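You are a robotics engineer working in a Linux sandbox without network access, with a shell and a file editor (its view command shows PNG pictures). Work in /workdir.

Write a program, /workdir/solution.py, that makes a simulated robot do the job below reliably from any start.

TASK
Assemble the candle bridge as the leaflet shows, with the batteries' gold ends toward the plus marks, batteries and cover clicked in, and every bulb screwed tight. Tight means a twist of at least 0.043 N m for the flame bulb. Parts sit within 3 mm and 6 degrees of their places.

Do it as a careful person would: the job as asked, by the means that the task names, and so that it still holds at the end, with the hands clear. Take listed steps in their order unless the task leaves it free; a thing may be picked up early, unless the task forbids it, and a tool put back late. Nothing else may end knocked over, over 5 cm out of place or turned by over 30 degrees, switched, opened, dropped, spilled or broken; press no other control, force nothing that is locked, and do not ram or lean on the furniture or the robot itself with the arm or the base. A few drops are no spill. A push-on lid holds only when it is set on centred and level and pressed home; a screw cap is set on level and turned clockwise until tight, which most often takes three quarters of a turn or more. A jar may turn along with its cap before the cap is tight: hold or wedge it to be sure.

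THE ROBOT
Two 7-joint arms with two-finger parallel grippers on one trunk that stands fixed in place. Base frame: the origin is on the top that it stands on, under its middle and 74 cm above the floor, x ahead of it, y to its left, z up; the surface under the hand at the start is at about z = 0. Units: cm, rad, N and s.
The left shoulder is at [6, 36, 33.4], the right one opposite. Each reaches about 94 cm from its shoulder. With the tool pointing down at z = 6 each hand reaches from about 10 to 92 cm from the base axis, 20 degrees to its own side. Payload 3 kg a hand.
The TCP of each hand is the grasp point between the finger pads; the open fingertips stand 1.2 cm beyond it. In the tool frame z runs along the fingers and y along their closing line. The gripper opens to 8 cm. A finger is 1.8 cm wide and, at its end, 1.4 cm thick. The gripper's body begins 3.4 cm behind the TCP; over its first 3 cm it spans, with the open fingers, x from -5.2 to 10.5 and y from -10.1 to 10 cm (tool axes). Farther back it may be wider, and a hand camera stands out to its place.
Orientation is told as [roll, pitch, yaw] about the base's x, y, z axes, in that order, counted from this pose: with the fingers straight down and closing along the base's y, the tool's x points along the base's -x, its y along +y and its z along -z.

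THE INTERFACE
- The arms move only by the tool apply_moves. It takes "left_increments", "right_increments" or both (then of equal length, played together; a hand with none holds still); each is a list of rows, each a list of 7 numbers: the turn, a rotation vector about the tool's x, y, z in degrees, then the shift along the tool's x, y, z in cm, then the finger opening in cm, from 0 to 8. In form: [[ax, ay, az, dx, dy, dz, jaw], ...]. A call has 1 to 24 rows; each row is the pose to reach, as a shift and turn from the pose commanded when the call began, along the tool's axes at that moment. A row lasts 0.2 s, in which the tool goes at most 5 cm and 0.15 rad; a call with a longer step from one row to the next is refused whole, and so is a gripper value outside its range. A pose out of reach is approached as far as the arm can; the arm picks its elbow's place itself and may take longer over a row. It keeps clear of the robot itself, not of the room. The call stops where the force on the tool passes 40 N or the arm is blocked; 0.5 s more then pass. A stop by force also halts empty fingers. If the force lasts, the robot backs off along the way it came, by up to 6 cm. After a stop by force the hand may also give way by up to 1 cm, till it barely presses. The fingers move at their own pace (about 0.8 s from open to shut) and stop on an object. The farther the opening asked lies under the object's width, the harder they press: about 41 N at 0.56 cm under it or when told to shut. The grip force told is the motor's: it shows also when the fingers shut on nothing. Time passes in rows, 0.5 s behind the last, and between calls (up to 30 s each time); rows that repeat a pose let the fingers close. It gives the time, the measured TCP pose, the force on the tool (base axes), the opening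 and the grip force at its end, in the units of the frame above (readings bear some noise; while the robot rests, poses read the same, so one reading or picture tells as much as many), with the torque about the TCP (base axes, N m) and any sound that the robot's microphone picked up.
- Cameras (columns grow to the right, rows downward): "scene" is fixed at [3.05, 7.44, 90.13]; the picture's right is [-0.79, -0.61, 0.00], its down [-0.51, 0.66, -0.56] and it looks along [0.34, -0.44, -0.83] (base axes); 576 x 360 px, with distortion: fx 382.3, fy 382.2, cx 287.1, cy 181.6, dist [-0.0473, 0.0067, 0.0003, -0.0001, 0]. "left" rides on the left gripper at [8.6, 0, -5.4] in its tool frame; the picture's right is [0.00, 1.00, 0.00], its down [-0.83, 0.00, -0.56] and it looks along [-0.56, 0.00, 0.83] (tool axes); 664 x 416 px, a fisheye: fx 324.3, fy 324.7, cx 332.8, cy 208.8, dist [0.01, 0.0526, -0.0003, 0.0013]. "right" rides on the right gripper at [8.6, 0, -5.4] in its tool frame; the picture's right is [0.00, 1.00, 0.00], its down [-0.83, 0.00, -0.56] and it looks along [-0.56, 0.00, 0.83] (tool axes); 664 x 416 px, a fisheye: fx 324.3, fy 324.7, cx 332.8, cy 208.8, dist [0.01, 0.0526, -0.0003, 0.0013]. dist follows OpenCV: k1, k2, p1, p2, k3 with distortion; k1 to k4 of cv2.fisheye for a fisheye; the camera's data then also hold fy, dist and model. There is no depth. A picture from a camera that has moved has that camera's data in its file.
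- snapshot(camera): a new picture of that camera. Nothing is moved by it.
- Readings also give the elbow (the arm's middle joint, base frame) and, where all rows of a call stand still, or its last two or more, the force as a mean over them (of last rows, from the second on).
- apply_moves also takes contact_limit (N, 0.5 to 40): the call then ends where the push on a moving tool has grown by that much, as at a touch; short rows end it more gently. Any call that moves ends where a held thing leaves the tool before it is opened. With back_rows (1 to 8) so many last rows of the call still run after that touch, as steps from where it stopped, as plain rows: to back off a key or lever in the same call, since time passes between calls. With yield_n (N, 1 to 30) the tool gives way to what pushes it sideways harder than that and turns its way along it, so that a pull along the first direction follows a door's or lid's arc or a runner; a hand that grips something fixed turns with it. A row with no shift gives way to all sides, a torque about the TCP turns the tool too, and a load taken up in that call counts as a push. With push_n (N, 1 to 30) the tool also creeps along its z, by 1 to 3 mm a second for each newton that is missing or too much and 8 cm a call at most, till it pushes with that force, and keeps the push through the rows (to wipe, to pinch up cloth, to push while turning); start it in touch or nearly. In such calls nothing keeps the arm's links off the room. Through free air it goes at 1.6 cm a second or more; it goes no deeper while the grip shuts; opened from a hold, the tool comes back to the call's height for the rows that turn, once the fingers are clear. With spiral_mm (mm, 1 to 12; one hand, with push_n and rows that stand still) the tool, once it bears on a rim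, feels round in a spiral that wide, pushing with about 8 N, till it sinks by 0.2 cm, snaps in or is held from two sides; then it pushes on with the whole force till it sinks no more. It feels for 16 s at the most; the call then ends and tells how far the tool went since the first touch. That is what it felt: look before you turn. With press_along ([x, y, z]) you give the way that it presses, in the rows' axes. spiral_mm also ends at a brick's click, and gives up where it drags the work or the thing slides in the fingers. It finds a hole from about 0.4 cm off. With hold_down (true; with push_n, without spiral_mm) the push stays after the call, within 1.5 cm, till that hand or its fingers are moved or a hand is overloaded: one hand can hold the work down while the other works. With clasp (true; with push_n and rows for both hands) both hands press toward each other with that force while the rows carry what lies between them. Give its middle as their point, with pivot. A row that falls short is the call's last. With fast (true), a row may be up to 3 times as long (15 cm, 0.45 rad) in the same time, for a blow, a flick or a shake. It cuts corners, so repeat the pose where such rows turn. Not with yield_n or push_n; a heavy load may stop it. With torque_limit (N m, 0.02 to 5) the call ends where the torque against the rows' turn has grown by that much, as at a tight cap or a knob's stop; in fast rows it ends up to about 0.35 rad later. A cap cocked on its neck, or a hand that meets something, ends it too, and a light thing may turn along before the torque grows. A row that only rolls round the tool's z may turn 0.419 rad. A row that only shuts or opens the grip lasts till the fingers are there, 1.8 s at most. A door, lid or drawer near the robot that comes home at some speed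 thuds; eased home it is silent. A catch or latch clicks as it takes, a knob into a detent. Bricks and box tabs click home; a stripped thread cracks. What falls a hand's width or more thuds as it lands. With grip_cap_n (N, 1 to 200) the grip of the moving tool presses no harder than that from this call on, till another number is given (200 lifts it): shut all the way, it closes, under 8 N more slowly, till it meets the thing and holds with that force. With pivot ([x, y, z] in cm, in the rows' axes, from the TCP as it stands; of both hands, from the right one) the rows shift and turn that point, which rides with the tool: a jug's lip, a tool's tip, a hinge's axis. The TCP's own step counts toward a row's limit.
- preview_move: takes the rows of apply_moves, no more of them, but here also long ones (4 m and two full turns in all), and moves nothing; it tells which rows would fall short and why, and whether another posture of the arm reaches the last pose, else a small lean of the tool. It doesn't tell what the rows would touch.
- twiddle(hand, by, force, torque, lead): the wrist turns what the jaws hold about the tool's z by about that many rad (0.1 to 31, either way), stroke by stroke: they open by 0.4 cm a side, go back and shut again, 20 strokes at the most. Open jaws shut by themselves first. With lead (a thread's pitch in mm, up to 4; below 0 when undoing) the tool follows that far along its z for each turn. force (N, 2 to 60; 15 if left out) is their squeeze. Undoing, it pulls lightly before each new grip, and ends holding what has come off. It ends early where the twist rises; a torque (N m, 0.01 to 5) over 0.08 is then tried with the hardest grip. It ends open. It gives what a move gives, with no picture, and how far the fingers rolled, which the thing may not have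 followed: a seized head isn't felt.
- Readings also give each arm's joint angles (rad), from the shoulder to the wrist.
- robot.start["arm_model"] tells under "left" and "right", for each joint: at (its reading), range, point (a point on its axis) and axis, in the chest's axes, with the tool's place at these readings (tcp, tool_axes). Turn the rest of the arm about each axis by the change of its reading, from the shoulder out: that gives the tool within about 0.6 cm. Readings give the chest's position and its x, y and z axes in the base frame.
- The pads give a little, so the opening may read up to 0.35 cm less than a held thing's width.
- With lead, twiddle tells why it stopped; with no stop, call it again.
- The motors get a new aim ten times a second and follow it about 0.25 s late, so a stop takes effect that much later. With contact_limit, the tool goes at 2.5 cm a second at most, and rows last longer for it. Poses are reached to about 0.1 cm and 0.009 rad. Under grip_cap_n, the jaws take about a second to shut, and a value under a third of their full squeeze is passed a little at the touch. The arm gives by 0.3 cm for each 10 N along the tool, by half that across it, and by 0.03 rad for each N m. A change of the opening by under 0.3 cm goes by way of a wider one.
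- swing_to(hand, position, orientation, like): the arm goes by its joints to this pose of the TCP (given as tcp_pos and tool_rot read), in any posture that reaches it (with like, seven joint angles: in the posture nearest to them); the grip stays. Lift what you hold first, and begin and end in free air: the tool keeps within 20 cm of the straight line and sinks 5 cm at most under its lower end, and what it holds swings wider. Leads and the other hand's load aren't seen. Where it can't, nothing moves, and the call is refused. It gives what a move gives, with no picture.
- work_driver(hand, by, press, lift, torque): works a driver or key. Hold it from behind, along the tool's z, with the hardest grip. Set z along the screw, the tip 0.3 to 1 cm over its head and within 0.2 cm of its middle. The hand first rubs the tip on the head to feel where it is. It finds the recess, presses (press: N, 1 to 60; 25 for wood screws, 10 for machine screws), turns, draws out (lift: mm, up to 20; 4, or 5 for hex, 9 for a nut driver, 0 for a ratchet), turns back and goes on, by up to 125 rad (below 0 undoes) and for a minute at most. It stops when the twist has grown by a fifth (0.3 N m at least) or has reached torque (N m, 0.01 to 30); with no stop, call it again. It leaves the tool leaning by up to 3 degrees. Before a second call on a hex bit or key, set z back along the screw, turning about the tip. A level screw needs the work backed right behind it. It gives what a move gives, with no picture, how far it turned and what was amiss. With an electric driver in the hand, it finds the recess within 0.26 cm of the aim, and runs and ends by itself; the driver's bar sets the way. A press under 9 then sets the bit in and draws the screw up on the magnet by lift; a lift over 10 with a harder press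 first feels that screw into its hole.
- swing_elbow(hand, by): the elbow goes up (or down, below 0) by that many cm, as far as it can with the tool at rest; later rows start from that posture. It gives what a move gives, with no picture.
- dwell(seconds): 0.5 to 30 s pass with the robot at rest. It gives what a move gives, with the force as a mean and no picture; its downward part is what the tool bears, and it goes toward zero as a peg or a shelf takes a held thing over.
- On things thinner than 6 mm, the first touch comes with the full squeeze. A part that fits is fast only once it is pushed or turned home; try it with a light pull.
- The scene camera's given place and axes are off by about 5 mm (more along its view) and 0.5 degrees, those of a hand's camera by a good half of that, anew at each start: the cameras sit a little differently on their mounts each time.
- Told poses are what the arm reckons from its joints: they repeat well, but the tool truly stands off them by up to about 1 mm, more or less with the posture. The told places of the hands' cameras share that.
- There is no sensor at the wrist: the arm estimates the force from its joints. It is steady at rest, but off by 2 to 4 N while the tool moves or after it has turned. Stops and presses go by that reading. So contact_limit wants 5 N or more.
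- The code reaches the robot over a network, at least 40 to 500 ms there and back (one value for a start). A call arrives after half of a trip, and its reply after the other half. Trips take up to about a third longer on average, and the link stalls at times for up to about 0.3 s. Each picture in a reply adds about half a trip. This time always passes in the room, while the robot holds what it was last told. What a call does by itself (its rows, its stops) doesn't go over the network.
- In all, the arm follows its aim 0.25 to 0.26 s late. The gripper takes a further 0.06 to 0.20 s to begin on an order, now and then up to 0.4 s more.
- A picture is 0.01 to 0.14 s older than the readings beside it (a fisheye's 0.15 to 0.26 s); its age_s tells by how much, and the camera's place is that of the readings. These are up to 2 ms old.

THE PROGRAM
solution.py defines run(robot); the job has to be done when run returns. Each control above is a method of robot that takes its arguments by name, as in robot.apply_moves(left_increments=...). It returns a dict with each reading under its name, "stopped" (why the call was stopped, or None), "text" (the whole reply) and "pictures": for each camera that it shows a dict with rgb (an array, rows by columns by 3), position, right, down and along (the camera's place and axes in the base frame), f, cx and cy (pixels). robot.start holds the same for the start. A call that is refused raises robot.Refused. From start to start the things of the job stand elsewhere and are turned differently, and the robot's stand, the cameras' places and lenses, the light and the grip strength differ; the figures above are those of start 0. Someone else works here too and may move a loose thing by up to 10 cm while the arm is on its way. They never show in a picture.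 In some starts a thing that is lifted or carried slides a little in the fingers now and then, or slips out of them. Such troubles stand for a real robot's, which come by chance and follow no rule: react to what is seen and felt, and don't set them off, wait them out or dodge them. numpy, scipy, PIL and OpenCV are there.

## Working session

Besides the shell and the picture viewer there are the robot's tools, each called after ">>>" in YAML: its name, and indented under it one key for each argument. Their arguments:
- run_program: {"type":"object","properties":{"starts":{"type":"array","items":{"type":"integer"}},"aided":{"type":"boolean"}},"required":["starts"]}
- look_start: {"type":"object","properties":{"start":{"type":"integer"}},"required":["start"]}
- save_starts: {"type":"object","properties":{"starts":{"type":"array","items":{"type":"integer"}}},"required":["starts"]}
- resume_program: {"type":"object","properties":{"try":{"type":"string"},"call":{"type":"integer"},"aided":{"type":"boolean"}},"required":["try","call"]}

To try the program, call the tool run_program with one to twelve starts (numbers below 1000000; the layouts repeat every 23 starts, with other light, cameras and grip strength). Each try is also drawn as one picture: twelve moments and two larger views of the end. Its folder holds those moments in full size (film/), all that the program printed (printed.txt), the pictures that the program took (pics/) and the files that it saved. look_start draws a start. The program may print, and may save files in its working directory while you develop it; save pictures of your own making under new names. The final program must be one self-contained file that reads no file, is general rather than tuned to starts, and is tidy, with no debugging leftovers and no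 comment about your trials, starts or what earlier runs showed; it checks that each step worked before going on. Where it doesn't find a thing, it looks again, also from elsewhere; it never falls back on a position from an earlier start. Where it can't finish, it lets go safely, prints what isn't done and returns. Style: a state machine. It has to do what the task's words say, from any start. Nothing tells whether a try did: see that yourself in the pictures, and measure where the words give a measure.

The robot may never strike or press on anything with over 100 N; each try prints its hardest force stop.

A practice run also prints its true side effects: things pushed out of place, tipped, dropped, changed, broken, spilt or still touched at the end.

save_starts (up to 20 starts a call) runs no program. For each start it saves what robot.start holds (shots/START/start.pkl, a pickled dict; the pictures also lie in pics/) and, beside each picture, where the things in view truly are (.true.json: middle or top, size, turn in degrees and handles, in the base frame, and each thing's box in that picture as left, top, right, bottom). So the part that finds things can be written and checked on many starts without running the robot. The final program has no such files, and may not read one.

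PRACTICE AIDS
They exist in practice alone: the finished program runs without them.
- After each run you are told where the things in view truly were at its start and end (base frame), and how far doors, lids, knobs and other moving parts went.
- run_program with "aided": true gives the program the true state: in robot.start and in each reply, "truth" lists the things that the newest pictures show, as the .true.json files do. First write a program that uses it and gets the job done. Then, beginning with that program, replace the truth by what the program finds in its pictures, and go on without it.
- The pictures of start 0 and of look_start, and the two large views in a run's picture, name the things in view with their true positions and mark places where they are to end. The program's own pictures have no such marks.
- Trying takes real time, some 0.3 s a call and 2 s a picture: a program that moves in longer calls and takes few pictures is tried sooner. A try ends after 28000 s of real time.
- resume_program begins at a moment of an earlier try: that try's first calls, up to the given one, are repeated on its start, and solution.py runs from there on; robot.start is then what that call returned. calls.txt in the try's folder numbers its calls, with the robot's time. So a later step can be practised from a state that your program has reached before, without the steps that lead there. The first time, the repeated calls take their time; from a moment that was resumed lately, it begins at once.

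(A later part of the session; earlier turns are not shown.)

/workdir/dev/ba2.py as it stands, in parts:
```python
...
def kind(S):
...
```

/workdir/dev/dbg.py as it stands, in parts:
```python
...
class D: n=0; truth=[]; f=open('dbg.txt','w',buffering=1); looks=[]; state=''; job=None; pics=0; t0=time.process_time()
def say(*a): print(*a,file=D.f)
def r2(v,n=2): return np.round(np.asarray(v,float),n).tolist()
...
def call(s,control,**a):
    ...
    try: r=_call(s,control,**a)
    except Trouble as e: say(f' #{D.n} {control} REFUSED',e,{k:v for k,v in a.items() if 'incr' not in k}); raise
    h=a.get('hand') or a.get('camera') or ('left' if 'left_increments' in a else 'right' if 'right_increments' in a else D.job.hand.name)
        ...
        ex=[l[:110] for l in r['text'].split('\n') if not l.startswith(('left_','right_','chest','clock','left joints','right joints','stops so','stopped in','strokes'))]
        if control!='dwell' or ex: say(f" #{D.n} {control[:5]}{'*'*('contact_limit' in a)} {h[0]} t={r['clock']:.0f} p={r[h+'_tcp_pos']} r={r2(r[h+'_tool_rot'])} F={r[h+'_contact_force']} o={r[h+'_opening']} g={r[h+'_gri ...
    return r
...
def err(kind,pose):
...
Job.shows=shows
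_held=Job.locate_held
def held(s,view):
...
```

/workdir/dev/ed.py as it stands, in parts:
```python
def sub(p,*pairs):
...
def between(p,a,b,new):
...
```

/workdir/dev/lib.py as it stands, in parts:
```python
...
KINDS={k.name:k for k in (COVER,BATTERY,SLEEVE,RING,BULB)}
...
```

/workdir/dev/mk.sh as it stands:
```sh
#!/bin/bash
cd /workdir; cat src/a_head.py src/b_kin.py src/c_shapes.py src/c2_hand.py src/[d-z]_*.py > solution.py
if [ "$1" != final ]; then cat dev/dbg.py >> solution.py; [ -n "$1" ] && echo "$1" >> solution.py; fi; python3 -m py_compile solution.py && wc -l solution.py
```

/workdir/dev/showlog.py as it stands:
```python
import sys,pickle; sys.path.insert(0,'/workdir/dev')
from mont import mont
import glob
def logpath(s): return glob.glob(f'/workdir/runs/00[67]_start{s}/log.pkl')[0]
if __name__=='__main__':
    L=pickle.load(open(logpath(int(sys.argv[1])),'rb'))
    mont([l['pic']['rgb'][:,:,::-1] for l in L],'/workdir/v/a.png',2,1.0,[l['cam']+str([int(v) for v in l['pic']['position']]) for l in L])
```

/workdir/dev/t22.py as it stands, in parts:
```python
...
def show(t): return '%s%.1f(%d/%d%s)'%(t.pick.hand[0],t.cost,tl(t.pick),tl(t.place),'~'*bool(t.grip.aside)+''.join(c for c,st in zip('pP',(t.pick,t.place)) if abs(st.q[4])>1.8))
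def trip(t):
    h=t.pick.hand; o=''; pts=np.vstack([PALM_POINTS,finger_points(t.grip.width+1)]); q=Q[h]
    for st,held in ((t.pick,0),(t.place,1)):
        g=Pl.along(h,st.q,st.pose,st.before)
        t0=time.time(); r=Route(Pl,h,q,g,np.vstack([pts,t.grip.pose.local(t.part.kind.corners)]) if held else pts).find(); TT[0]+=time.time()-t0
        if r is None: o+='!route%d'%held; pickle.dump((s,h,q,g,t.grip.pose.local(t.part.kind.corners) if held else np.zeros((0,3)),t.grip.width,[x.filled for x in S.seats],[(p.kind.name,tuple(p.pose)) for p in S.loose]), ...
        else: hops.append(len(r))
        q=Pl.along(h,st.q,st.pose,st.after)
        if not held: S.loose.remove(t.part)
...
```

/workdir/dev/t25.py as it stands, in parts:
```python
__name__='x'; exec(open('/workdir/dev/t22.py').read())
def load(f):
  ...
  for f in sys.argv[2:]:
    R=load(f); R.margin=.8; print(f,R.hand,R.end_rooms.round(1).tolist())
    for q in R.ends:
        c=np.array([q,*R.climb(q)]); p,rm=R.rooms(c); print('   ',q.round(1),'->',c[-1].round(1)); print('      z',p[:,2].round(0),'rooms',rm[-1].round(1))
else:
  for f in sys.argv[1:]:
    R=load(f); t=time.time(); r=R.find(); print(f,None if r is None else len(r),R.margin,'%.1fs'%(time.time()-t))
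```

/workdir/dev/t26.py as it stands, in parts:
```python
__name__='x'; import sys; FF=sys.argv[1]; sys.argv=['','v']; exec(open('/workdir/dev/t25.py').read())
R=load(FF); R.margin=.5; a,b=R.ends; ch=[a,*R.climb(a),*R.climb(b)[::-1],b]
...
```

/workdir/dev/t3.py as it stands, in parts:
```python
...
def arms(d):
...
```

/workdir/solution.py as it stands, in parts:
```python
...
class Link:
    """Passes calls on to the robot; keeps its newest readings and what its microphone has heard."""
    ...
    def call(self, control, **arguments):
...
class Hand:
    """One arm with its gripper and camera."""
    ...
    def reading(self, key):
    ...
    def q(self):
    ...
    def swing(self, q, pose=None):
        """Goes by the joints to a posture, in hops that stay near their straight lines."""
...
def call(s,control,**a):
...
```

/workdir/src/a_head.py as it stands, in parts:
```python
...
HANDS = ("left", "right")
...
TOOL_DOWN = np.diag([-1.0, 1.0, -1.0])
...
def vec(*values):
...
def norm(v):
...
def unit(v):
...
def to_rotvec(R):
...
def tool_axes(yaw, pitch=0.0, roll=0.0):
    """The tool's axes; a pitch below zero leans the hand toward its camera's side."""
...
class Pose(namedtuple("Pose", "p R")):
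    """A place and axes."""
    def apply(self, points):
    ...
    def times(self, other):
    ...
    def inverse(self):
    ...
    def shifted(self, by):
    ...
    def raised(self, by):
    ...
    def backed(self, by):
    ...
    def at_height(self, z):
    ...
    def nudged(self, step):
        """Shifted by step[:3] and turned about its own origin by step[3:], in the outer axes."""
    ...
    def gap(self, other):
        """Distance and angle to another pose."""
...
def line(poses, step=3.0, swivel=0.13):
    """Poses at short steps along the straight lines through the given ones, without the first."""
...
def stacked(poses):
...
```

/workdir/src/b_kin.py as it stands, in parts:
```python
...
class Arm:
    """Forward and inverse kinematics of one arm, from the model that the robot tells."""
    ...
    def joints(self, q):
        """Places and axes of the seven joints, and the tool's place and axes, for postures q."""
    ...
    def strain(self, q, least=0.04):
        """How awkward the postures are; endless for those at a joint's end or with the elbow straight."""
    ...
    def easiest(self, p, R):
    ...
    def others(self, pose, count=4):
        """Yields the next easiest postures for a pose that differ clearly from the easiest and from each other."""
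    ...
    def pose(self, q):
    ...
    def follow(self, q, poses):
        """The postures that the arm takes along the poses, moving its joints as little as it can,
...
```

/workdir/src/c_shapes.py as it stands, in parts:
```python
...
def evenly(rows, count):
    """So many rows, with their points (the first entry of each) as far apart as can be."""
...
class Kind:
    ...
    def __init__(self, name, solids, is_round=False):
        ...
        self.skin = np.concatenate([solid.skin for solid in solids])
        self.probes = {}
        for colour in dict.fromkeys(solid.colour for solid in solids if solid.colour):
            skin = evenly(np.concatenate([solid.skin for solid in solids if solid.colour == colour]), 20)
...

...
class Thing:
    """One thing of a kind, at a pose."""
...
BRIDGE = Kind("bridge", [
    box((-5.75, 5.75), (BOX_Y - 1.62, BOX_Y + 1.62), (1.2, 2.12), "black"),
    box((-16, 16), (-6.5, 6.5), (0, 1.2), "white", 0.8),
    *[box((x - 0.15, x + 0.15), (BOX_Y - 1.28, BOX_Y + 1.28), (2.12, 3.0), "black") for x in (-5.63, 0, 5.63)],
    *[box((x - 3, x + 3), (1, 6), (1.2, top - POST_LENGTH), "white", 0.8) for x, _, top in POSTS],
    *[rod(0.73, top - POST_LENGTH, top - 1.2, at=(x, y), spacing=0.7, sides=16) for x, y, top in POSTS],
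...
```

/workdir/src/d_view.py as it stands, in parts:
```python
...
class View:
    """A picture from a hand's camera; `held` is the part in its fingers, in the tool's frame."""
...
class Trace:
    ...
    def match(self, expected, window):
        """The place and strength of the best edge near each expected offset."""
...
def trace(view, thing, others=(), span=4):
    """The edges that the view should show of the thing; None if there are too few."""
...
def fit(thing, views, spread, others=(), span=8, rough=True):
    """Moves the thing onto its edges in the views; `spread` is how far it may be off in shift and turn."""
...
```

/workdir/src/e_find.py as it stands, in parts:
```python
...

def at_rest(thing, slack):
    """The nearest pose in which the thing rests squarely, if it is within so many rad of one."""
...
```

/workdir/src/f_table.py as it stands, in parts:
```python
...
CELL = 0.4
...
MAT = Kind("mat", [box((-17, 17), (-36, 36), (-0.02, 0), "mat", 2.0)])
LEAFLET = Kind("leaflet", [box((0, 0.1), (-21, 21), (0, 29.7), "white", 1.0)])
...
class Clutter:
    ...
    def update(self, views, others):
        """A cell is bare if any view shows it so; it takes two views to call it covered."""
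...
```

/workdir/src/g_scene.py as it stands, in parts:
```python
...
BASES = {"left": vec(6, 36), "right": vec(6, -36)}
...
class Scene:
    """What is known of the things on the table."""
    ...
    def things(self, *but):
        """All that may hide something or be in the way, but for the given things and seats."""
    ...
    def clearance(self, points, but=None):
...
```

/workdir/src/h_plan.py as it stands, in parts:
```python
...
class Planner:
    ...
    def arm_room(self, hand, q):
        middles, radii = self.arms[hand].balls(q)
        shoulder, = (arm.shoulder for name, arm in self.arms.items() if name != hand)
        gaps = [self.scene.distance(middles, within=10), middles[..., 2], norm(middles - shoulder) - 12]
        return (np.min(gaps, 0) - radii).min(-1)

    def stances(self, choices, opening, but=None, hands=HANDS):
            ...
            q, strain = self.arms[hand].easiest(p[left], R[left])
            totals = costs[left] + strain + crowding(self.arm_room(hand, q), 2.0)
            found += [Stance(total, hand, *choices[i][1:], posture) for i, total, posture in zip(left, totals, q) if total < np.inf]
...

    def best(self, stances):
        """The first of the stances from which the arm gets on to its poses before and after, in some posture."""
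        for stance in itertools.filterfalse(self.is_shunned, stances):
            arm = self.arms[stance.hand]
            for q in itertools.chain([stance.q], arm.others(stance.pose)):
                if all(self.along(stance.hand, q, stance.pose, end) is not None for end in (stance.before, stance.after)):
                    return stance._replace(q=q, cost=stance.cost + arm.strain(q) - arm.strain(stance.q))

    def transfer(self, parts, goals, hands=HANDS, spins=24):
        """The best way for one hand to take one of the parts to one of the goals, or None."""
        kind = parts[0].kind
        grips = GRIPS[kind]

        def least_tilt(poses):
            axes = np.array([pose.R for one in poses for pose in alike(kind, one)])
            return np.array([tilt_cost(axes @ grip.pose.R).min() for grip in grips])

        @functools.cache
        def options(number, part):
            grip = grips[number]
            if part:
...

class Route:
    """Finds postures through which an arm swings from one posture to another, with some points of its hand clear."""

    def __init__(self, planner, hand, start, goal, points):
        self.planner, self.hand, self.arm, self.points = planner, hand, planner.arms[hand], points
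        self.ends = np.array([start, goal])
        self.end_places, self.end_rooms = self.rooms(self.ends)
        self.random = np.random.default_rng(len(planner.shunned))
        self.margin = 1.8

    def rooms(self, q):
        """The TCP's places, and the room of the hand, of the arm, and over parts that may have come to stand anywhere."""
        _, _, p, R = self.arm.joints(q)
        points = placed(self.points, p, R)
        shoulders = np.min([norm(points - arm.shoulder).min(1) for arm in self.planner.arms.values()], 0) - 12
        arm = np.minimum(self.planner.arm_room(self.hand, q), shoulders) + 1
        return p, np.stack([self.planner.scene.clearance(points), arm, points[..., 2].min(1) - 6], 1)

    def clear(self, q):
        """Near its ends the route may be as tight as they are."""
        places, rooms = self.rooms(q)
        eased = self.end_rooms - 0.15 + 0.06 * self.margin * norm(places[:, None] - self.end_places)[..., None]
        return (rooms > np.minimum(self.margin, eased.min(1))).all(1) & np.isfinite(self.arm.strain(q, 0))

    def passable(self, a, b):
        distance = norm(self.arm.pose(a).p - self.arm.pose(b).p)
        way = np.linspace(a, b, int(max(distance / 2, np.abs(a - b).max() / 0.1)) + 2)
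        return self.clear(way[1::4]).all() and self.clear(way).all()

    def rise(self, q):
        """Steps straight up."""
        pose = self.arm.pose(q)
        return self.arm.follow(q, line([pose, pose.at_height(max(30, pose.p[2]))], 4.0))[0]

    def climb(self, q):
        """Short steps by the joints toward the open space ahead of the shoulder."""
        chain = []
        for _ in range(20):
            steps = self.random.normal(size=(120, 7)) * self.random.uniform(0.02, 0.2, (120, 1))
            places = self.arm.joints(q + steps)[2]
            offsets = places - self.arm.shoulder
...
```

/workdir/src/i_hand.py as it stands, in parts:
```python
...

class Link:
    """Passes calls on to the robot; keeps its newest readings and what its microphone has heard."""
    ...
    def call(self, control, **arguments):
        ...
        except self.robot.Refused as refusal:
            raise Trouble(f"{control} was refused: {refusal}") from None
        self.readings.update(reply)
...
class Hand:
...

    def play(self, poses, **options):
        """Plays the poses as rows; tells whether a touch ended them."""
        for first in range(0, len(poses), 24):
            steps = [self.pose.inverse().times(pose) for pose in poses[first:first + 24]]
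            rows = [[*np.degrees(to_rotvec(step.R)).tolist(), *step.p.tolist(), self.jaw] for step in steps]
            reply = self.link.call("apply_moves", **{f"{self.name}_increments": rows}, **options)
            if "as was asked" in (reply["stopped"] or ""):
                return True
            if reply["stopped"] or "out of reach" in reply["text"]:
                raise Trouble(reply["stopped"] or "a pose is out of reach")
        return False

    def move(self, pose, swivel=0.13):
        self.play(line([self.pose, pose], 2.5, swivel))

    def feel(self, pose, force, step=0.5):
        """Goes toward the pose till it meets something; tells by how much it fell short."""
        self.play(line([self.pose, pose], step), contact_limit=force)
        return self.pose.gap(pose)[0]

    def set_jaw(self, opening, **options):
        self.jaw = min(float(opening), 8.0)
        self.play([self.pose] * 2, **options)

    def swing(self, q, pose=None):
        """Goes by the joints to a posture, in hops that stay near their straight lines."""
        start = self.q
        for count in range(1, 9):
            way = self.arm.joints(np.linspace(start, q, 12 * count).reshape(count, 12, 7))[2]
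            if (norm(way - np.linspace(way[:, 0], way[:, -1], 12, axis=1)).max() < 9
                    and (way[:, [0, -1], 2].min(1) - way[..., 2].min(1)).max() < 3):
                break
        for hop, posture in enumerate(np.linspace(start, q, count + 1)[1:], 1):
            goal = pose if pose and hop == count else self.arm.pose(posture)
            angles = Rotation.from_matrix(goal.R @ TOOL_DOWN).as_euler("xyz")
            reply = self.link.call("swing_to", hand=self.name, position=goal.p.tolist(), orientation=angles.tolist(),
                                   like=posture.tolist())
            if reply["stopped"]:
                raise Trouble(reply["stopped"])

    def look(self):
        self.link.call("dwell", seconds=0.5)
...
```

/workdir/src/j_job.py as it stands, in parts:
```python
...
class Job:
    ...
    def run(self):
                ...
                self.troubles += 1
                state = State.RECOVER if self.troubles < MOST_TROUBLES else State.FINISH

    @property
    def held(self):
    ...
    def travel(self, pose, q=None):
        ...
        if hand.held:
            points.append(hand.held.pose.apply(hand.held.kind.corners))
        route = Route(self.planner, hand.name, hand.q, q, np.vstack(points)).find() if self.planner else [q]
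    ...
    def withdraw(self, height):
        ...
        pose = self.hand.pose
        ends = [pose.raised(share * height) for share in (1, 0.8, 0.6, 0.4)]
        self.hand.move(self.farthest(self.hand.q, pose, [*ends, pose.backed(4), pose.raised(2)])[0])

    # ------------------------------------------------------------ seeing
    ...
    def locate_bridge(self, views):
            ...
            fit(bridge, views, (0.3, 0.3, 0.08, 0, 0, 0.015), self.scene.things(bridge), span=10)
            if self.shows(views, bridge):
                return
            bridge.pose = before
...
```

View /workdir/runs/018_start20/film.png

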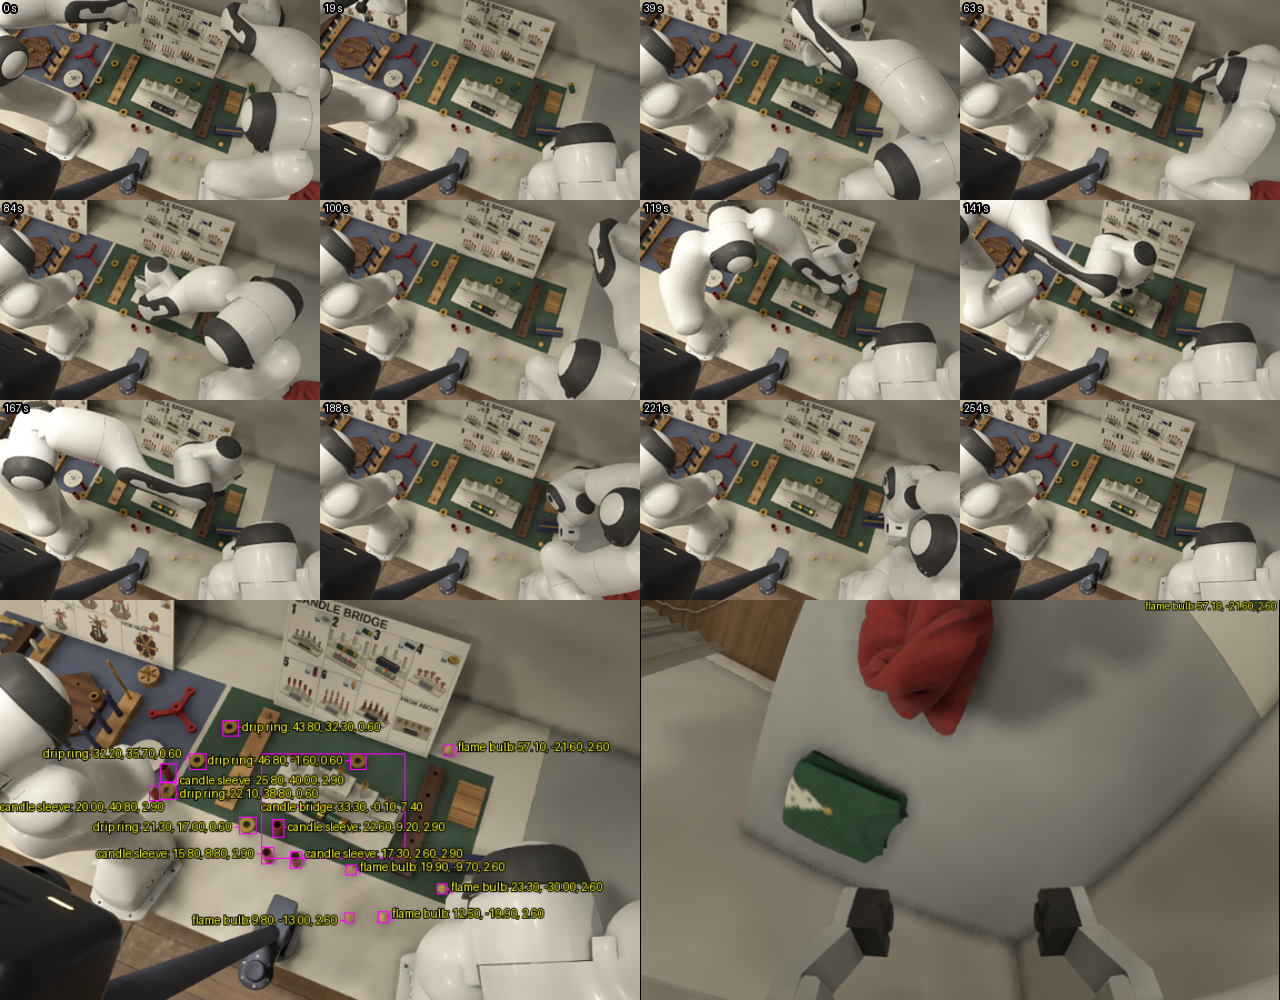

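```bash
cd /workdir && cat > dev/e14.py <<'E'

import pickle
def run(robot):
    d=pickle.load(open('/workdir/shots/20/start.pkl','rb')); L=Link(robot); L.readings={**d,**{k:v for k,v in robot.start.items() if k!='pictures'}}
    H={h:Hand(L,h) for h in HANDS}; h=H['left']; h.jaw=6
    print('right q',H['right'].q,'elbow',H['right'].reading('elbow'))
    def prev(P):
        t=h.pose.inverse().times(P); r=robot.preview_move(left_increments=[[*np.degrees(to_rotvec(t.R)).tolist(),*t.p.tolist(),6]]); print('  prev',P.p,r['text'][:260].replace('\n',' | '))
    def sw(x,y,z,yaw):
        P=Pose(vec(x,y,z),tool_axes(yaw)); (q,),_=h.arm.easiest(*stacked([P]))
        try: h.swing(q,P); print('ok',x,y,z,yaw); return True
        except Trouble as e: print('NO',x,y,z,yaw); prev(P)
    for x,z,yaw in ((30,17,-1.3),(30,17,0),(38,17,-1.3),(46,17,-1.3)):
        sw(x,-14,25,yaw)
        for y in range(-18,-50,-4):
            if not sw(x,y,z,yaw): break
E
cat src/a_head.py src/b_kin.py src/c_shapes.py src/c2_hand.py src/[d-i]_*.py dev/e14.py > solution.py
```

```text
(no output)
```

>>> resume_program:
  try: "018_start20"
  call: 102

```text
start 20: the program ran to its end; ended at 192 s after 30 calls; force stops 1, the hardest at 40 N; side effects: none; picture: runs/019_start20/film.png
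truly, at the start (base frame, cm): candle bridge middle [33.3, -0.1, 7.4], turned -95.0 degrees; drip ring middle [22.1, 38.8, 0.6], turned -163.0 degrees; candle sleeve middle [20.0, 40.8, 2.9], turned 65.0 degrees; drip ring middle [21.3, 17.0, 0.6], turned 3.0 degrees; candle sleeve middle [25.8, 40.0, 2.9], turned 0.0 degrees; drip ring middle [46.8, -1.6, 0.6], turned 148.0 degrees; candle sleeve middle [17.3, 2.6, 2.9], turned -104.0 degrees; drip ring middle [32.2, 35.7, 0.6], turned -150.0 degrees; candle sleeve middle [15.8, 8.8, 2.9], turned 81.0 degrees; drip ring middle [43.8, 32.3, 0.6], turned -14.0 degrees; candle sleeve middle [22.6, 9.2, 2.9], turned 5.0 degrees; flame bulb middle [9.8, -13.0, 2.6], turned 119.0 degrees; flame bulb middle [57.1, -21.6, 2.6], turned -135.0 degrees; flame bulb middle [23.3, -30.0, 2.6], turned -172.0 degrees; flame bulb middle [12.5, -19.9, 2.6], turned -150.0 degrees; flame bulb middle [19.9, -9.7, 2.6], turned -39.0 degrees
truly, at the end (base frame, cm): candle bridge middle [33.3, -0.1, 7.4], turned -95.0 degrees; drip ring middle [22.1, 38.8, 0.6], turned -163.0 degrees; candle sleeve middle [20.0, 40.8, 2.9], turned 65.0 degrees; drip ring middle [21.3, 17.0, 0.6], turned 3.0 degrees; candle sleeve middle [25.8, 40.0, 2.9], turned 0.0 degrees; drip ring middle [46.8, -1.6, 0.6], turned 148.0 degrees; candle sleeve middle [17.3, 2.6, 2.9], turned -104.0 degrees; drip ring middle [32.2, 35.7, 0.6], turned -150.0 degrees; candle sleeve middle [15.8, 8.8, 2.9], turned 81.0 degrees; drip ring middle [43.8, 32.3, 0.6], turned -14.0 degrees; candle sleeve middle [22.6, 9.2, 2.9], turned 5.0 degrees; flame bulb middle [9.8, -13.0, 2.6], turned 119.0 degrees; flame bulb middle [57.1, -21.6, 2.6], turned -135.0 degrees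; flame bulb middle [23.3, -30.0, 2.6], turned -172.0 degrees; flame bulb middle [12.5, -19.9, 2.6], turned -150.0 degrees; flame bulb middle [19.9, -9.7, 2.6], turned -39.0 degrees
right q [-1.028 -0.449 -0.147  2.295 -0.066  1.295 -0.143] elbow [  1.68 -31.19  65.41]
ok 30 -14 25 -1.3
ok 30 -18 17 -1.3
ok 30 -22 17 -1.3
ok 30 -26 17 -1.3
NO 30 -30 17 -1.3
  prev [ 30. -30.  17.] every row is in reach
ok 30 -14 25 0
ok 30 -18 17 0
ok 30 -22 17 0
ok 30 -26 17 0
NO 30 -30 17 0
  prev [ 30. -30.  17.] every row is in reach
ok 38 -14 25 -1.3
ok 38 -18 17 -1.3
ok 38 -22 17 -1.3
ok 38 -26 17 -1.3
ok 38 -30 17 -1.3
ok 38 -34 17 -1.3
NO 38 -38 17 -1.3
  prev [ 38. -38.  17.] every row is in reach
ok 46 -14 25 -1.3
ok 46 -18 17 -1.3
ok 46 -22 17 -1.3
ok 46 -26 17 -1.3
ok 46 -30 17 -1.3
NO 46 -34 17 -1.3
  prev [ 46. -34.  17.] every row is in reach
```

```bash
cd /workdir && tail -32 runs/019_start20/calls.txt | tr '\n' ';'; ls runs/019_start20/film
```

```text
98 150.7 s apply_moves;99 152.1 s apply_moves;100 153.2 s dwell;101 153.3 s snapshot;102 157.4 s swing_to;103 159.5 s swing_to;104 160.7 s swing_to;105 161.8 s swing_to;106 162.9 s swing_to;107 163.0 s preview_move;108 165.4 s swing_to;109 166.6 s swing_to;110 167.7 s swing_to;111 168.7 s swing_to;112 169.1 s preview_move;113 171.9 s swing_to;114 173.0 s swing_to;115 174.1 s swing_to;116 175.1 s swing_to;117 176.3 s swing_to;118 177.5 s swing_to;119 179.6 s swing_to;120 181.6 s swing_to;121 181.7 s preview_move;122 183.7 s swing_to;123 185.6 s swing_to;124 186.7 s swing_to;125 187.8 s swing_to;126 188.9 s swing_to;127 190.1 s swing_to;128 191.7 s swing_to;129 191.8 s preview_move;00_0s.png
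01_13s.png
02_32s.png
03_56s.png
04_73s.png
05_89s.png
06_100s.png
07_119s.png
08_133s.png
09_150s.png
10_180s.png
11_192s.png
```

View /workdir/runs/019_start20/film.png

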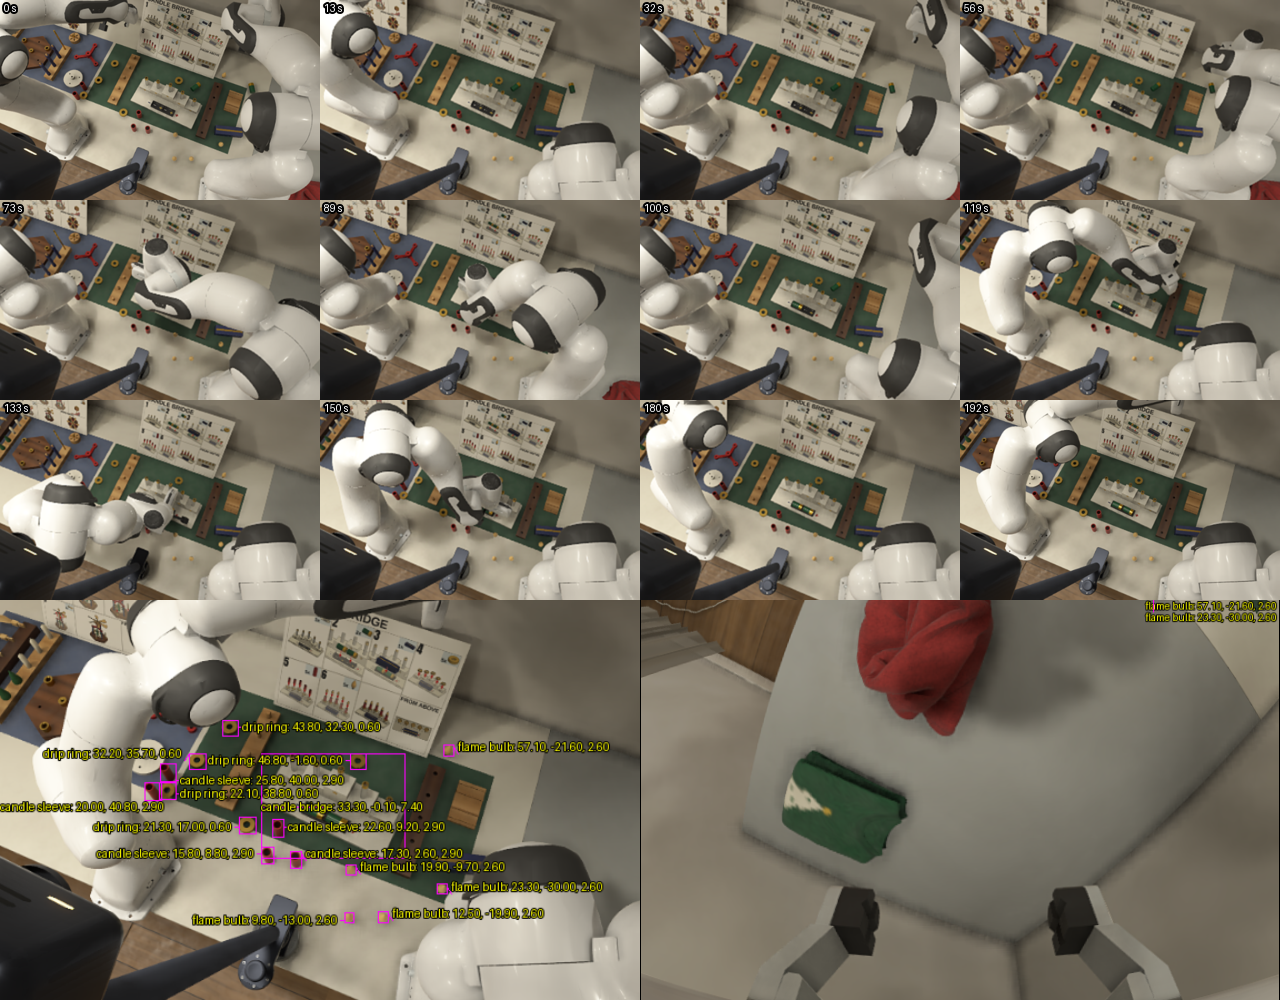

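```bash
cd /workdir && cat > dev/e14.py <<'E'

import pickle
def run(robot):
    np.set_printoptions(precision=2,suppress=True)
    d=pickle.load(open('/workdir/shots/20/start.pkl','rb')); L=Link(robot); L.readings={**d,**{k:v for k,v in robot.start.items() if k!='pictures'}}
    H={h:Hand(L,h) for h in HANDS}; h=H['right']; h.jaw=0
    print('q',h.q,h.pose.p); g=vec(-0.15,0.02,0.77,2.55,1.3,0.23,-0.79); q0=h.q
    print(h.arm.joints(np.linspace(q0,g,9))[2])
    def sw(q):
        P=h.arm.pose(q)
        try: L.call('swing_to',hand='right',position=P.p.tolist(),orientation=Rotation.from_matrix(P.R@TOOL_DOWN).as_euler('xyz').tolist(),like=q.tolist()); print('ok',q,h.q-q,P.p); return True
        except Trouble as e: print('NO',q,P.p)
    for f in (1,.75,.5,.25,.1):
        if sw(q0+f*(g-q0)): break
    for f in np.arange(f+.125,1.01,.125): sw(q0+f*(g-q0))
    sw(q0)
E
cat src/a_head.py src/b_kin.py src/c_shapes.py src/c2_hand.py src/[d-i]_*.py dev/e14.py > solution.py
```

```text
(no output)
```

>>> resume_program:
  try: "018_start20"
  call: 126

```text
start 20: the program ran to its end; ended at 197 s after 8 calls; force stops 0; side effects: cb cover is still touched; picture: runs/020_start20/film.png
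truly, at the start (base frame, cm): candle bridge middle [33.3, -0.1, 7.4], turned -95.0 degrees; drip ring middle [22.1, 38.8, 0.6], turned -163.0 degrees; candle sleeve middle [20.0, 40.8, 2.9], turned 65.0 degrees; drip ring middle [21.3, 17.0, 0.6], turned 3.0 degrees; candle sleeve middle [25.8, 40.0, 2.9], turned 0.0 degrees; drip ring middle [46.8, -1.6, 0.6], turned 148.0 degrees; candle sleeve middle [17.3, 2.6, 2.9], turned -104.0 degrees; drip ring middle [32.2, 35.7, 0.6], turned -150.0 degrees; candle sleeve middle [15.8, 8.8, 2.9], turned 81.0 degrees; drip ring middle [43.8, 32.3, 0.6], turned -14.0 degrees; candle sleeve middle [22.6, 9.2, 2.9], turned 5.0 degrees; flame bulb middle [9.8, -13.0, 2.6], turned 119.0 degrees; flame bulb middle [57.1, -21.6, 2.6], turned -135.0 degrees; flame bulb middle [23.3, -30.0, 2.6], turned -172.0 degrees; flame bulb middle [12.5, -19.9, 2.6], turned -150.0 degrees; flame bulb middle [19.9, -9.7, 2.6], turned -39.0 degrees
truly, at the end (base frame, cm): candle bridge middle [33.3, -0.1, 7.4], turned -95.0 degrees; drip ring middle [22.1, 38.8, 0.6], turned -163.0 degrees; candle sleeve middle [20.0, 40.8, 2.9], turned 65.0 degrees; drip ring middle [21.3, 17.0, 0.6], turned 3.0 degrees; candle sleeve middle [25.8, 40.0, 2.9], turned 0.0 degrees; drip ring middle [46.8, -1.6, 0.6], turned 148.0 degrees; candle sleeve middle [17.3, 2.6, 2.9], turned -104.0 degrees; drip ring middle [32.2, 35.7, 0.6], turned -150.0 degrees; candle sleeve middle [15.8, 8.8, 2.9], turned 81.0 degrees; drip ring middle [43.8, 32.3, 0.6], turned -14.0 degrees; candle sleeve middle [22.6, 9.2, 2.9], turned 5.0 degrees; flame bulb middle [9.8, -13.0, 2.6], turned 119.0 degrees; flame bulb middle [57.1, -21.6, 2.6], turned -135.0 degrees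; flame bulb middle [23.3, -30.0, 2.6], turned -172.0 degrees; flame bulb middle [12.5, -19.9, 2.6], turned -150.0 degrees; flame bulb middle [19.9, -9.7, 2.6], turned -39.0 degrees
q [-1.27  0.26  1.5   2.68  2.6  -0.5  -1.12] [ 31.26 -34.49  12.93]
[[ 31.24 -34.5   12.92]
 [ 35.12 -34.23  12.29]
 [ 39.   -32.95  12.23]
 [ 42.58 -30.65  12.68]
 [ 45.58 -27.45  13.56]
 [ 47.77 -23.52  14.74]
 [ 48.98 -19.12  16.14]
 [ 49.16 -14.54  17.64]
 [ 48.33 -10.08  19.15]]
NO [-0.15  0.02  0.77  2.55  1.3   0.23 -0.79] [ 48.33 -10.08  19.15]
NO [-0.43  0.08  0.95  2.58  1.62  0.05 -0.87] [ 48.98 -19.12  16.14]
ok [-0.71  0.14  1.13  2.62  1.95 -0.14 -0.96] [-0.01  0.01  0.01 -0.01  0.06 -0.01 -0.07] [ 45.58 -27.45  13.56]
ok [-0.57  0.11  1.04  2.6   1.79 -0.05 -0.92] [ 0.07 -0.02 -0.07  0.01 -0.    0.02  0.01] [ 47.77 -23.52  14.74]
ok [-0.43  0.08  0.95  2.58  1.62  0.05 -0.87] [-0.05  0.    0.05  0.   -0.01 -0.    0.01] [ 48.98 -19.12  16.14]
ok [-0.29  0.05  0.86  2.57  1.46  0.14 -0.83] [-0.01 -0.    0.01  0.   -0.    0.    0.  ] [ 49.16 -14.54  17.64]
ok [-0.15  0.02  0.77  2.55  1.3   0.23 -0.79] [-0.11 -0.    0.11  0.   -0.01  0.    0.01] [ 48.33 -10.08  19.15]
NO [-1.27  0.26  1.5   2.68  2.6  -0.5  -1.12] [ 31.24 -34.5   12.92]
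```

```bash
cd /workdir && ls runs/018_start2/pics | head -5; cat >> dev/lib.py <<'E'
def ck(run,n=None):
    fs=sorted(glob.glob(f'/workdir/runs/{run}/ck*.pkl'),key=lambda f:int(f.split('ck')[-1][:-4]))
    return pickle.load(open(fs[-1] if n is None else [f for f in fs if int(f.split('ck')[-1][:-4])<=n][-1],'rb'))
def scene_from(w,cov=None):
    S=Scene(Thing(BRIDGE,Pose(*w['bridge'])),Thing(MAT,Pose(*w['mat'])),Thing(LEAFLET,Pose(*w['leaflet']))); S.stale=False
    for k,p,a in w['loose']: S.loose.append(Thing(KINDS[k],Pose(*p))); S.loose[-1].set_aside=a
    for x,f in zip(S.seats,w['seats']): x.filled,x.fast,x.done=f
    if cov:
        S.clutter.covered=cov
        for c in cov: S.clutter.gaps[c]=CELL*(ndimage.distance_transform_edt(~cov[c])-ndimage.distance_transform_edt(cov[c]))
    return S
def looks(run):
    L=pickle.load(open(f'/workdir/runs/{run}/looks.pkl','rb')); c=ck(run); cams={}
    for h,d in c['cams'].items(): cams[h]=object.__new__(Camera); vars(cams[h]).update(d,told=Pose(*d['told']),mount=Pose(*d['mount']))
    fs=[f for f in sorted(glob.glob(f'/workdir/runs/{run}/pics/*.png')) if not f.split('/')[-1].startswith('000')]
    def view(i):
        l=L[i]; v=View(cv2.imread(fs[i])[:,:,::-1].copy(),cams[l['hand']],Pose(*l['tool']),l['opening'],l['held'] and Thing(KINDS[l['held'][0]],Pose(*l['held'][1]))); v.log=l; return v
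    return L,view
def planner_from(run,n=None):
    c=ck(run,n); d=c['start']; S=scene_from(c['world'],c['cov']); ch=Pose(np.array(d['chest position']),np.array(d['chest axes']).T)
    return S,Planner(S,{h:Arm(d['arm_model'][h],ch) for h in HANDS})
E
cat > dev/t27.py <<'E'
exec(open('/workdir/dev/lib.py').read())
def agree(thing,views,others):
    tr=[f for f in (trace(v,thing,others,3) for v in views) if f]
    if not tr: return 0,0,0
    pl,st=np.hstack([f.match(np.zeros(len(f.points)),1.5) for f in tr])
    return len(pl),round(float(((abs(pl)<1)&(st>.15)).mean()),2),round(float(np.minimum(st,.5)[abs(pl)<1].sum()/len(pl)),2)
rng=np.random.default_rng(0)
for run in sys.argv[1:]:
    L,view=looks(run)
    for i,l in enumerate(L):
        if l['state'] in('ALIGN','CHECK'):
            v=view(i); S=scene_from(l['world']); b=S.bridge; p0=b.pose; sp=(0.3,0.3,0.08,0,0,0.015)
            fit(b,[v],sp,S.things(b),10); a=agree(b,[v],S.things(b)); F=[]
            for k in range(8):
                d=unit(rng.normal(size=2))*rng.uniform(1.5,7); b.pose=p0.nudged(vec(*d,0,0,0,rng.normal()*.1)) if k>1 else p0.shifted(p0.R[:,0]*(6,-6)[k]); fit(b,[v],sp,S.things(b),10)
                if norm(b.pose.p-p0.p)>.5: F.append(agree(b,[v],S.things(b))[1:])
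            print(i,l['state'],l['held'] and l['held'][0],a,'false',np.max(F,0))
E
export OMP_NUM_THREADS=1 OPENBLAS_NUM_THREADS=1; python3 dev/t27.py 018_start20 018_start2
```

```text
000_left.json
000_left.png
000_right.json
000_right.png
000_scene.json
11 ALIGN battery (500, 0.74, 0.34) false [0.35 0.16]
12 ALIGN battery (321, 0.61, 0.28) false [0.37 0.17]
13 CHECK None (555, 0.69, 0.33) false [0.32 0.15]
14 CHECK None (573, 0.76, 0.35) false [0.37 0.16]
18 ALIGN battery (439, 0.74, 0.35) false [0.43 0.21]
19 ALIGN battery (264, 0.66, 0.31) false [0.4  0.19]
20 CHECK None (533, 0.74, 0.35) false [0.4  0.18]
21 CHECK None (524, 0.81, 0.38) false [0.41 0.19]
11 ALIGN battery (502, 0.73, 0.35) false [0.34 0.16]
12 ALIGN battery (322, 0.62, 0.29) false [0.31 0.14]
13 CHECK None (556, 0.71, 0.34) false [0.34 0.16]
14 CHECK None (588, 0.76, 0.36) false [0.38 0.17]
18 ALIGN battery (492, 0.79, 0.37) false [0.45 0.2 ]
19 ALIGN battery (299, 0.65, 0.29) false [0.43 0.17]
20 CHECK None (539, 0.75, 0.36) false [0.45 0.2 ]
21 CHECK None (567, 0.76, 0.36) false [0.45 0.21]
34 ALIGN cover (291, 0.75, 0.35) false [0.33 0.14]
43 ALIGN cover (276, 0.63, 0.3) false [0.31 0.14]
52 ALIGN cover (110, 0.64, 0.29) false [0.33 0.14]
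61 ALIGN cover (266, 0.71, 0.34) false [0.3  0.14]
70 ALIGN cover (202, 0.18, 0.09) false [0.21 0.1 ]
75 ALIGN cover (95, 0.68, 0.33) false [0.31 0.16]
76 ALIGN cover (54, 0.7, 0.35) false [0.57 0.29]
81 ALIGN cover (388, 0.72, 0.33) false [0.37 0.16]
90 ALIGN cover (400, 0.71, 0.33) false [0.4  0.17]
91 ALIGN cover (253, 0.62, 0.27) false [0.39 0.16]
92 CHECK None (458, 0.71, 0.33) false [0.42 0.17]
```

```bash
cd /workdir && python3 - <<'E'
import sys; sys.path.insert(0,'dev')
from ed import *
sub('e_find.py',('''def at_rest(thing, slack):''','''def agreement(thing, views, others):
    """The share of the thing's edges that the views show right where they are expected."""
    traces = [found for found in (trace(view, thing, others, 3) for view in views) if found]
    places, strengths = np.hstack([np.zeros((2, 0)), *(found.match(np.zeros(len(found.points)), 1.5) for found in traces)])
    return np.sum((np.abs(places) < 1) & (strengths > 0.15)) / (len(places) + 8)


def at_rest(thing, slack):'''))
between('h_plan.py','class Route:',None,'''class Route:
    """Finds postures through which an arm swings from one posture to another, with some points of its hand clear."""

    def __init__(self, planner, hand, start, goal, points):
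        self.planner, self.hand, self.arm, self.points = planner, hand, planner.arms[hand], points
        self.ends = np.array([start, goal])
        self.random = np.random.default_rng(len(planner.shunned))

    def rooms(self, q):
        """The room of the hand, of the arm, and over parts that may have come to stand anywhere."""
        points = placed(self.points, *self.arm.joints(q)[2:])
        shoulders = np.min([norm(points - arm.shoulder).min(1) for arm in self.planner.arms.values()], 0) - 12
        arm = np.minimum(self.planner.arm_room(self.hand, q), shoulders) + 1
        return np.stack([self.planner.scene.clearance(points), arm, points[..., 2].min(1) - 6], 1)

    def no_tighter(self, postures, q):
        """Which of the postures leave as much room as q does, or enough."""
        rooms = self.rooms(np.vstack([q, postures]))
        return (rooms[1:] > np.minimum(rooms[0], 1.2) - 0.1).all(1) & np.isfinite(self.arm.strain(postures, 0.02)), rooms[1:]

    def passable(self, a, b, gain):
        """A swing may be tight only near ends that are; it has to gain so much room for each cm away from them."""
        count = max(norm(self.arm.pose(a).p - self.arm.pose(b).p) / 1.5, np.abs(a - b).max() / 0.1) + 3
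        for way in (np.linspace(a, b, int(count / 4) + 3), np.linspace(a, b, int(count))):
            places, rooms = self.arm.joints(way)[2], self.rooms(way)
            eased = rooms[[0, -1]] - 0.15 + gain * norm(places[:, None] - places[[0, -1]])[..., None]
            if (rooms < np.minimum(1.8, eased.min(1))).any():
                return False
        return True

    def rise(self, q):
        """Steps straight up."""
        pose = self.arm.pose(q)
        track = self.arm.follow(q, line([pose, pose.at_height(max(30, pose.p[2]))], 4.0))[0]
        return track[self.no_tighter(track, q)[0]]

    def climb(self, q):
        """Short steps by the joints toward the open space ahead of the shoulder."""
        chain = [q]
        for _ in range(18):
            here = chain[-1]
            tries = here + self.random.normal(size=(200, 7)) * self.random.uniform(0.02, 0.2, (200, 1))
            places = self.arm.joints(tries)[2]
            offsets = places - self.arm.shoulder
            cost = (np.abs(offsets[:, 2]) + 0.4 * np.abs(norm(offsets[:, :2]) - 42) + 0.1 * np.abs(offsets[:, 1])
                    + 3 * self.arm.strain(tries) + 2 * norm(tries - self.ends.mean(0))
                    + 3 * np.maximum(norm(places - self.arm.pose(here).p) - 4, 0))
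            best = cost.argsort()[:50:2]
            free, rooms = self.no_tighter(tries[best], q)
            ranked = tries[best[free][np.argsort(cost[best[free]] - 2 * rooms[free, 0])]]
            chain += itertools.islice((there for there in ranked if self.passable(here, there, 0)), 1)
        return chain[1:]

    def cut_short(self, q, chain):
        """The chain of postures after q without those that can be left out; None if it is barred."""
        for number in reversed(range(len(chain))):
            if self.passable(q, chain[number], 0.15 if number else 0):
                rest = self.cut_short(chain[number], chain[number + 1:]) if number + 1 < len(chain) else []
                return None if rest is None else [chain[number], *rest]

    def find(self):
        start, goal = self.ends
        for ascent in (self.rise, self.climb, self.climb, self.climb):
            up, down = [start, *ascent(start)], [goal, *ascent(goal)]
            route = self.cut_short(start, [*up[1:], *self.rise((up[-1] + down[-1]) / 2)[-1:], *down[::-1]])
            if route:
                return route
''')
between('h_plan.py','    def best(self, stances):','    def transfer(','''    def best(self, stances):
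        """The best of the stances from which the arm gets on to its poses before and after, in some posture;
        it is better still if it gets on farther straight."""
        chosen, least = None, np.inf
        for stance in itertools.filterfalse(self.is_shunned, stances):
            arm, way_in = self.arms[stance.hand], unit(stance.before.p - stance.pose.p)
            if stance.cost > least:
                break
            for q in itertools.chain([stance.q], arm.others(stance.pose)):
                cost = stance.cost + arm.strain(q) - arm.strain(stance.q)
                if cost < least and all(self.reaches(stance, q, end) for end in (stance.before, stance.after)):
                    cost += 1.0 * (not self.reaches(stance, q, stance.before.shifted(5 * way_in)))
                    if cost < least:
                        chosen, least = stance._replace(q=q, cost=cost), cost - 0.2
        return chosen

    def reaches(self, stance, q, pose):
        return self.along(stance.hand, q, stance.pose, pose) is not None

''')
sub('h_plan.py',('''        shoulder, = (arm.shoulder for name, arm in self.arms.items() if name != hand)
        gaps = [self.scene.distance(middles, within=10), middles[..., 2], norm(middles - shoulder) - 12]
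''','''        other, = (base for name, base in BASES.items() if name != hand)
        gaps = [self.scene.distance(middles, within=10), middles[..., 2], norm(middles[..., :2] - other) - 20]
'''),("crowding(self.arm_room(hand, q), 2.0)","crowding(self.arm_room(hand, q), 3.0)"))
between('i_hand.py','    def play(self, poses','    def look(self):','''    def play(self, poses, **options):
        """Plays the poses as rows, till a touch or the end of the arm's reach."""
        for first in range(0, len(poses), 24):
            steps = [self.pose.inverse().times(pose) for pose in poses[first:first + 24]]
            rows = [[*np.degrees(to_rotvec(step.R)).tolist(), *step.p.tolist(), self.jaw] for step in steps]
            reply = self.link.call("apply_moves", **{f"{self.name}_increments": rows}, **options)
            if reply["stopped"] and "as was asked" not in reply["stopped"]:
                raise Trouble(reply["stopped"])
            if reply["stopped"] or "out of reach" in reply["text"]:
                break

    def move(self, pose, swivel=0.13):
        self.play(line([self.pose, pose], 2.5, swivel))
        distance, angle = self.pose.gap(pose)
        if distance > 0.5 or angle > 0.06:
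            raise Trouble("a pose is out of reach")

    def feel(self, pose, force, step=0.5):
        """Goes toward the pose till it meets something; tells by how much it fell short."""
        self.play(line([self.pose, pose], step), contact_limit=force)
        return self.pose.gap(pose)[0]

    def set_jaw(self, opening, **options):
        self.jaw = min(float(opening), 8.0)
        self.play([self.pose] * 2, **options)

    def swing(self, q, pose=None, splits=4):
        """Goes by the joints to a posture. A swing that bows far off its straight line or is refused is halved;
        the shortest go by rows."""
        goal, middle = pose or self.arm.pose(q), (self.q + q) / 2
        way = self.arm.joints(np.linspace(self.q, q, 12))[2]
        if norm(way - np.linspace(way[0], way[-1], 12)).max() < 9 and way[[0, -1], 2].min() - way[:, 2].min() < 3:
            angles = Rotation.from_matrix(goal.R @ TOOL_DOWN).as_euler("xyz")
            with contextlib.suppress(Refusal):
                reply = self.link.call("swing_to", hand=self.name, position=goal.p.tolist(), orientation=angles.tolist(),
                                       like=q.tolist())
                if reply["stopped"]:
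                    raise Trouble(reply["stopped"])
                return
        if splits and np.abs(q - middle).max() > 0.1:
            self.swing(middle, None, splits - 1)
            self.swing(q, pose, splits - 1)
        else:
            self.move(goal)

''')
sub('i_hand.py',('''class Link:''','''class Refusal(Trouble):
    """The robot did not take a call."""


class Link:'''),('raise Trouble(f"{control} was refused','raise Refusal(f"{control} was refused'))
sub('j_job.py',("                state = State.RECOVER if self.troubles < MOST_TROUBLES else State.FINISH\n",'''                state = State.CHOOSE if state is State.RECOVER and self.scene else State.RECOVER
                if self.troubles >= MOST_TROUBLES:
                    state = State.FINISH
'''),
("points.append(hand.held.pose.apply(hand.held.kind.corners))","points.append(hand.held.pose.apply(hand.held.kind.hull))"),
('''        ends = [pose.raised(share * height) for share in (1, 0.8, 0.6, 0.4)]
        self.hand.move(self.farthest(self.hand.q, pose, [*ends, pose.backed(4), pose.raised(2)])[0])
''','''        ends = [pose.raised(share * height) for share in (1, 0.8, 0.6, 0.4)]
        self.hand.play(line([pose, self.farthest(self.hand.q, pose, [*ends, pose.raised(2)])[0]], 2.0))
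'''),
("            if self.shows(views, bridge):\n","            if agreement(bridge, views, self.scene.things(bridge)) > 0.48:\n"))
sub('c_shapes.py',("        self.probes = {}\n","        self.hull = evenly(np.vstack([self.edges[:, 0], self.skin[:, 0]])[:, None], 150)[:, 0]\n        self.probes = {}\n"))
E
python3 - <<'E'
s=open('/workdir/dev/dbg.py').read()
s=s.replace("    except Trouble as e: say(f' #{D.n} {control} REFUSED',e,{k:v for k,v in a.items() if 'incr' not in k}); raise","    except Trouble as e: D.n-=1; say(f' {control} REFUSED',str(e)[20:70],r2(a.get('position',0),1),r2(a.get('like',0))); raise")
s=s.replace("_held=Job.locate_held","""_agree=agreement
def agreement(thing,views,others):
    a=_agree(thing,views,others); say(f'   bridge agree={a:.2f} p={r2(thing.pose.p)}',err(thing.kind,thing.pose)); return a
_held=Job.locate_held""")
s=s.replace(""" g={r[h+'_gripper_force']}",ex or '')""",""" g={r[h+'_gripper_force']}",r2(r[h+'_joint angles'],1) if control=='swing_to' else '',ex or '')""")
open('/workdir/dev/dbg.py','w').write(s)
s=open('/workdir/dev/t22.py').read()
s=s.replace("g=Pl.along(h,st.q,st.pose,st.before)","g=far(st,[st.before.raised(5),st.before.raised(3),st.before] if held else [st.pose.backed(d) for d in (13,10,7,4)])").replace("q=Pl.along(h,st.q,st.pose,st.after)","q=far(st,[st.pose.raised(d) for d in (6,4.8,3.6,2)]+[st.after])").replace("t.part.kind.corners","t.part.kind.hull").replace("def trip(t):","def far(st,ends): return next(g for g in (Pl.along(st.hand,st.q,st.pose,e) for e in ends) if g is not None)\ndef trip(t):")
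open('/workdir/dev/t22.py','w').write(s)
s=open('/workdir/dev/t25.py').read()
s=s.replace("R.margin=.8; print(f,R.hand,R.end_rooms.round(1).tolist())","print(f,R.hand,R.rooms(R.ends).round(1).tolist())").replace("p,rm=R.rooms(c)","p,rm=R.arm.joints(c)[2],R.rooms(c)").replace("R.margin,","")
open('/workdir/dev/t25.py','w').write(s)
E
export OMP_NUM_THREADS=1 OPENBLAS_NUM_THREADS=1; rm -f /tmp/fail*; dev/mk.sh; (python3 dev/t22.py 0 1 2 3 4 5 6 7 8 9 10 11 > /tmp/p1.txt &  python3 dev/t22.py 12 13 14 15 16 17 18 19 20 21 22 > /tmp/p2.txt &) ; sleep 45; cat /tmp/p1.txt /tmp/p2.txt
```

```text
1902 solution.py
```

```bash
sleep 45; cat /tmp/p1.txt /tmp/p2.txt; ps aux | grep t22 | head -3
```

```text
0 45s 11s [19 11  3  2  0  0  1]  |bat r2.4(15/0P) r4.0(15/15) |cov r2.8(0/0) |dri r4.3(0/0P) r r3.2(14/15) r r2.2(29/30) |sle r3.3(30/30) r2.7(30/30) r3.0(30/60) r3.5(15/75) r4.0(15/75) |bul r4.0(0/0P) r r3.2(30/30) r r
1 24s 8s [19 12  5]  |bat r r2.2(15/0) |cov r4.7(0/0p) |dri l r l l l3.1(30/30) |sle l l l r l3.0(30/59) |bul l l r2.4(14/15) r3.1(0/0p) r3.5(14/15p)
2 26s 8s [11 20  2  1  1  0  0  1]  |bat r l |cov r4.8(0/0~p) |dri l l l r l3.4(14/14p) |sle r l r l3.2(30/59) l5.0(15/75p) |bul r l r l2.5(15/14) r2.9(30/29)
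12 52s 21s [15 10  1  2  3  2  1  2]  |bat r3.7(15/0P) r6.0(15/0P) |cov r4.6(0/0P) |dri l r2.3(29/30) l r3.7(30/30) r4.5(15/15) |sle l l l l l |bul l l3.0(29/30) r3.5(29/30) r5.3(29/30) r5.5(59/59)
13 34s 14s [15 15  5  2  0  1  0  1]  |bat r2.4(30/0) [bat l2.4(0/0)] l |cov!route1 r6.8(17/0~) |dri l r l2.7(15/15) l3.9(29/30~) [sle r1.8(13/30)] r |sle l l r l2.7(30/60) l3.0(29/30) |bul l l r l r3.1(29/30)
agent     4989  0.0  0.0   4320  2680 ?        S    08:46   0:00 grep t22
```

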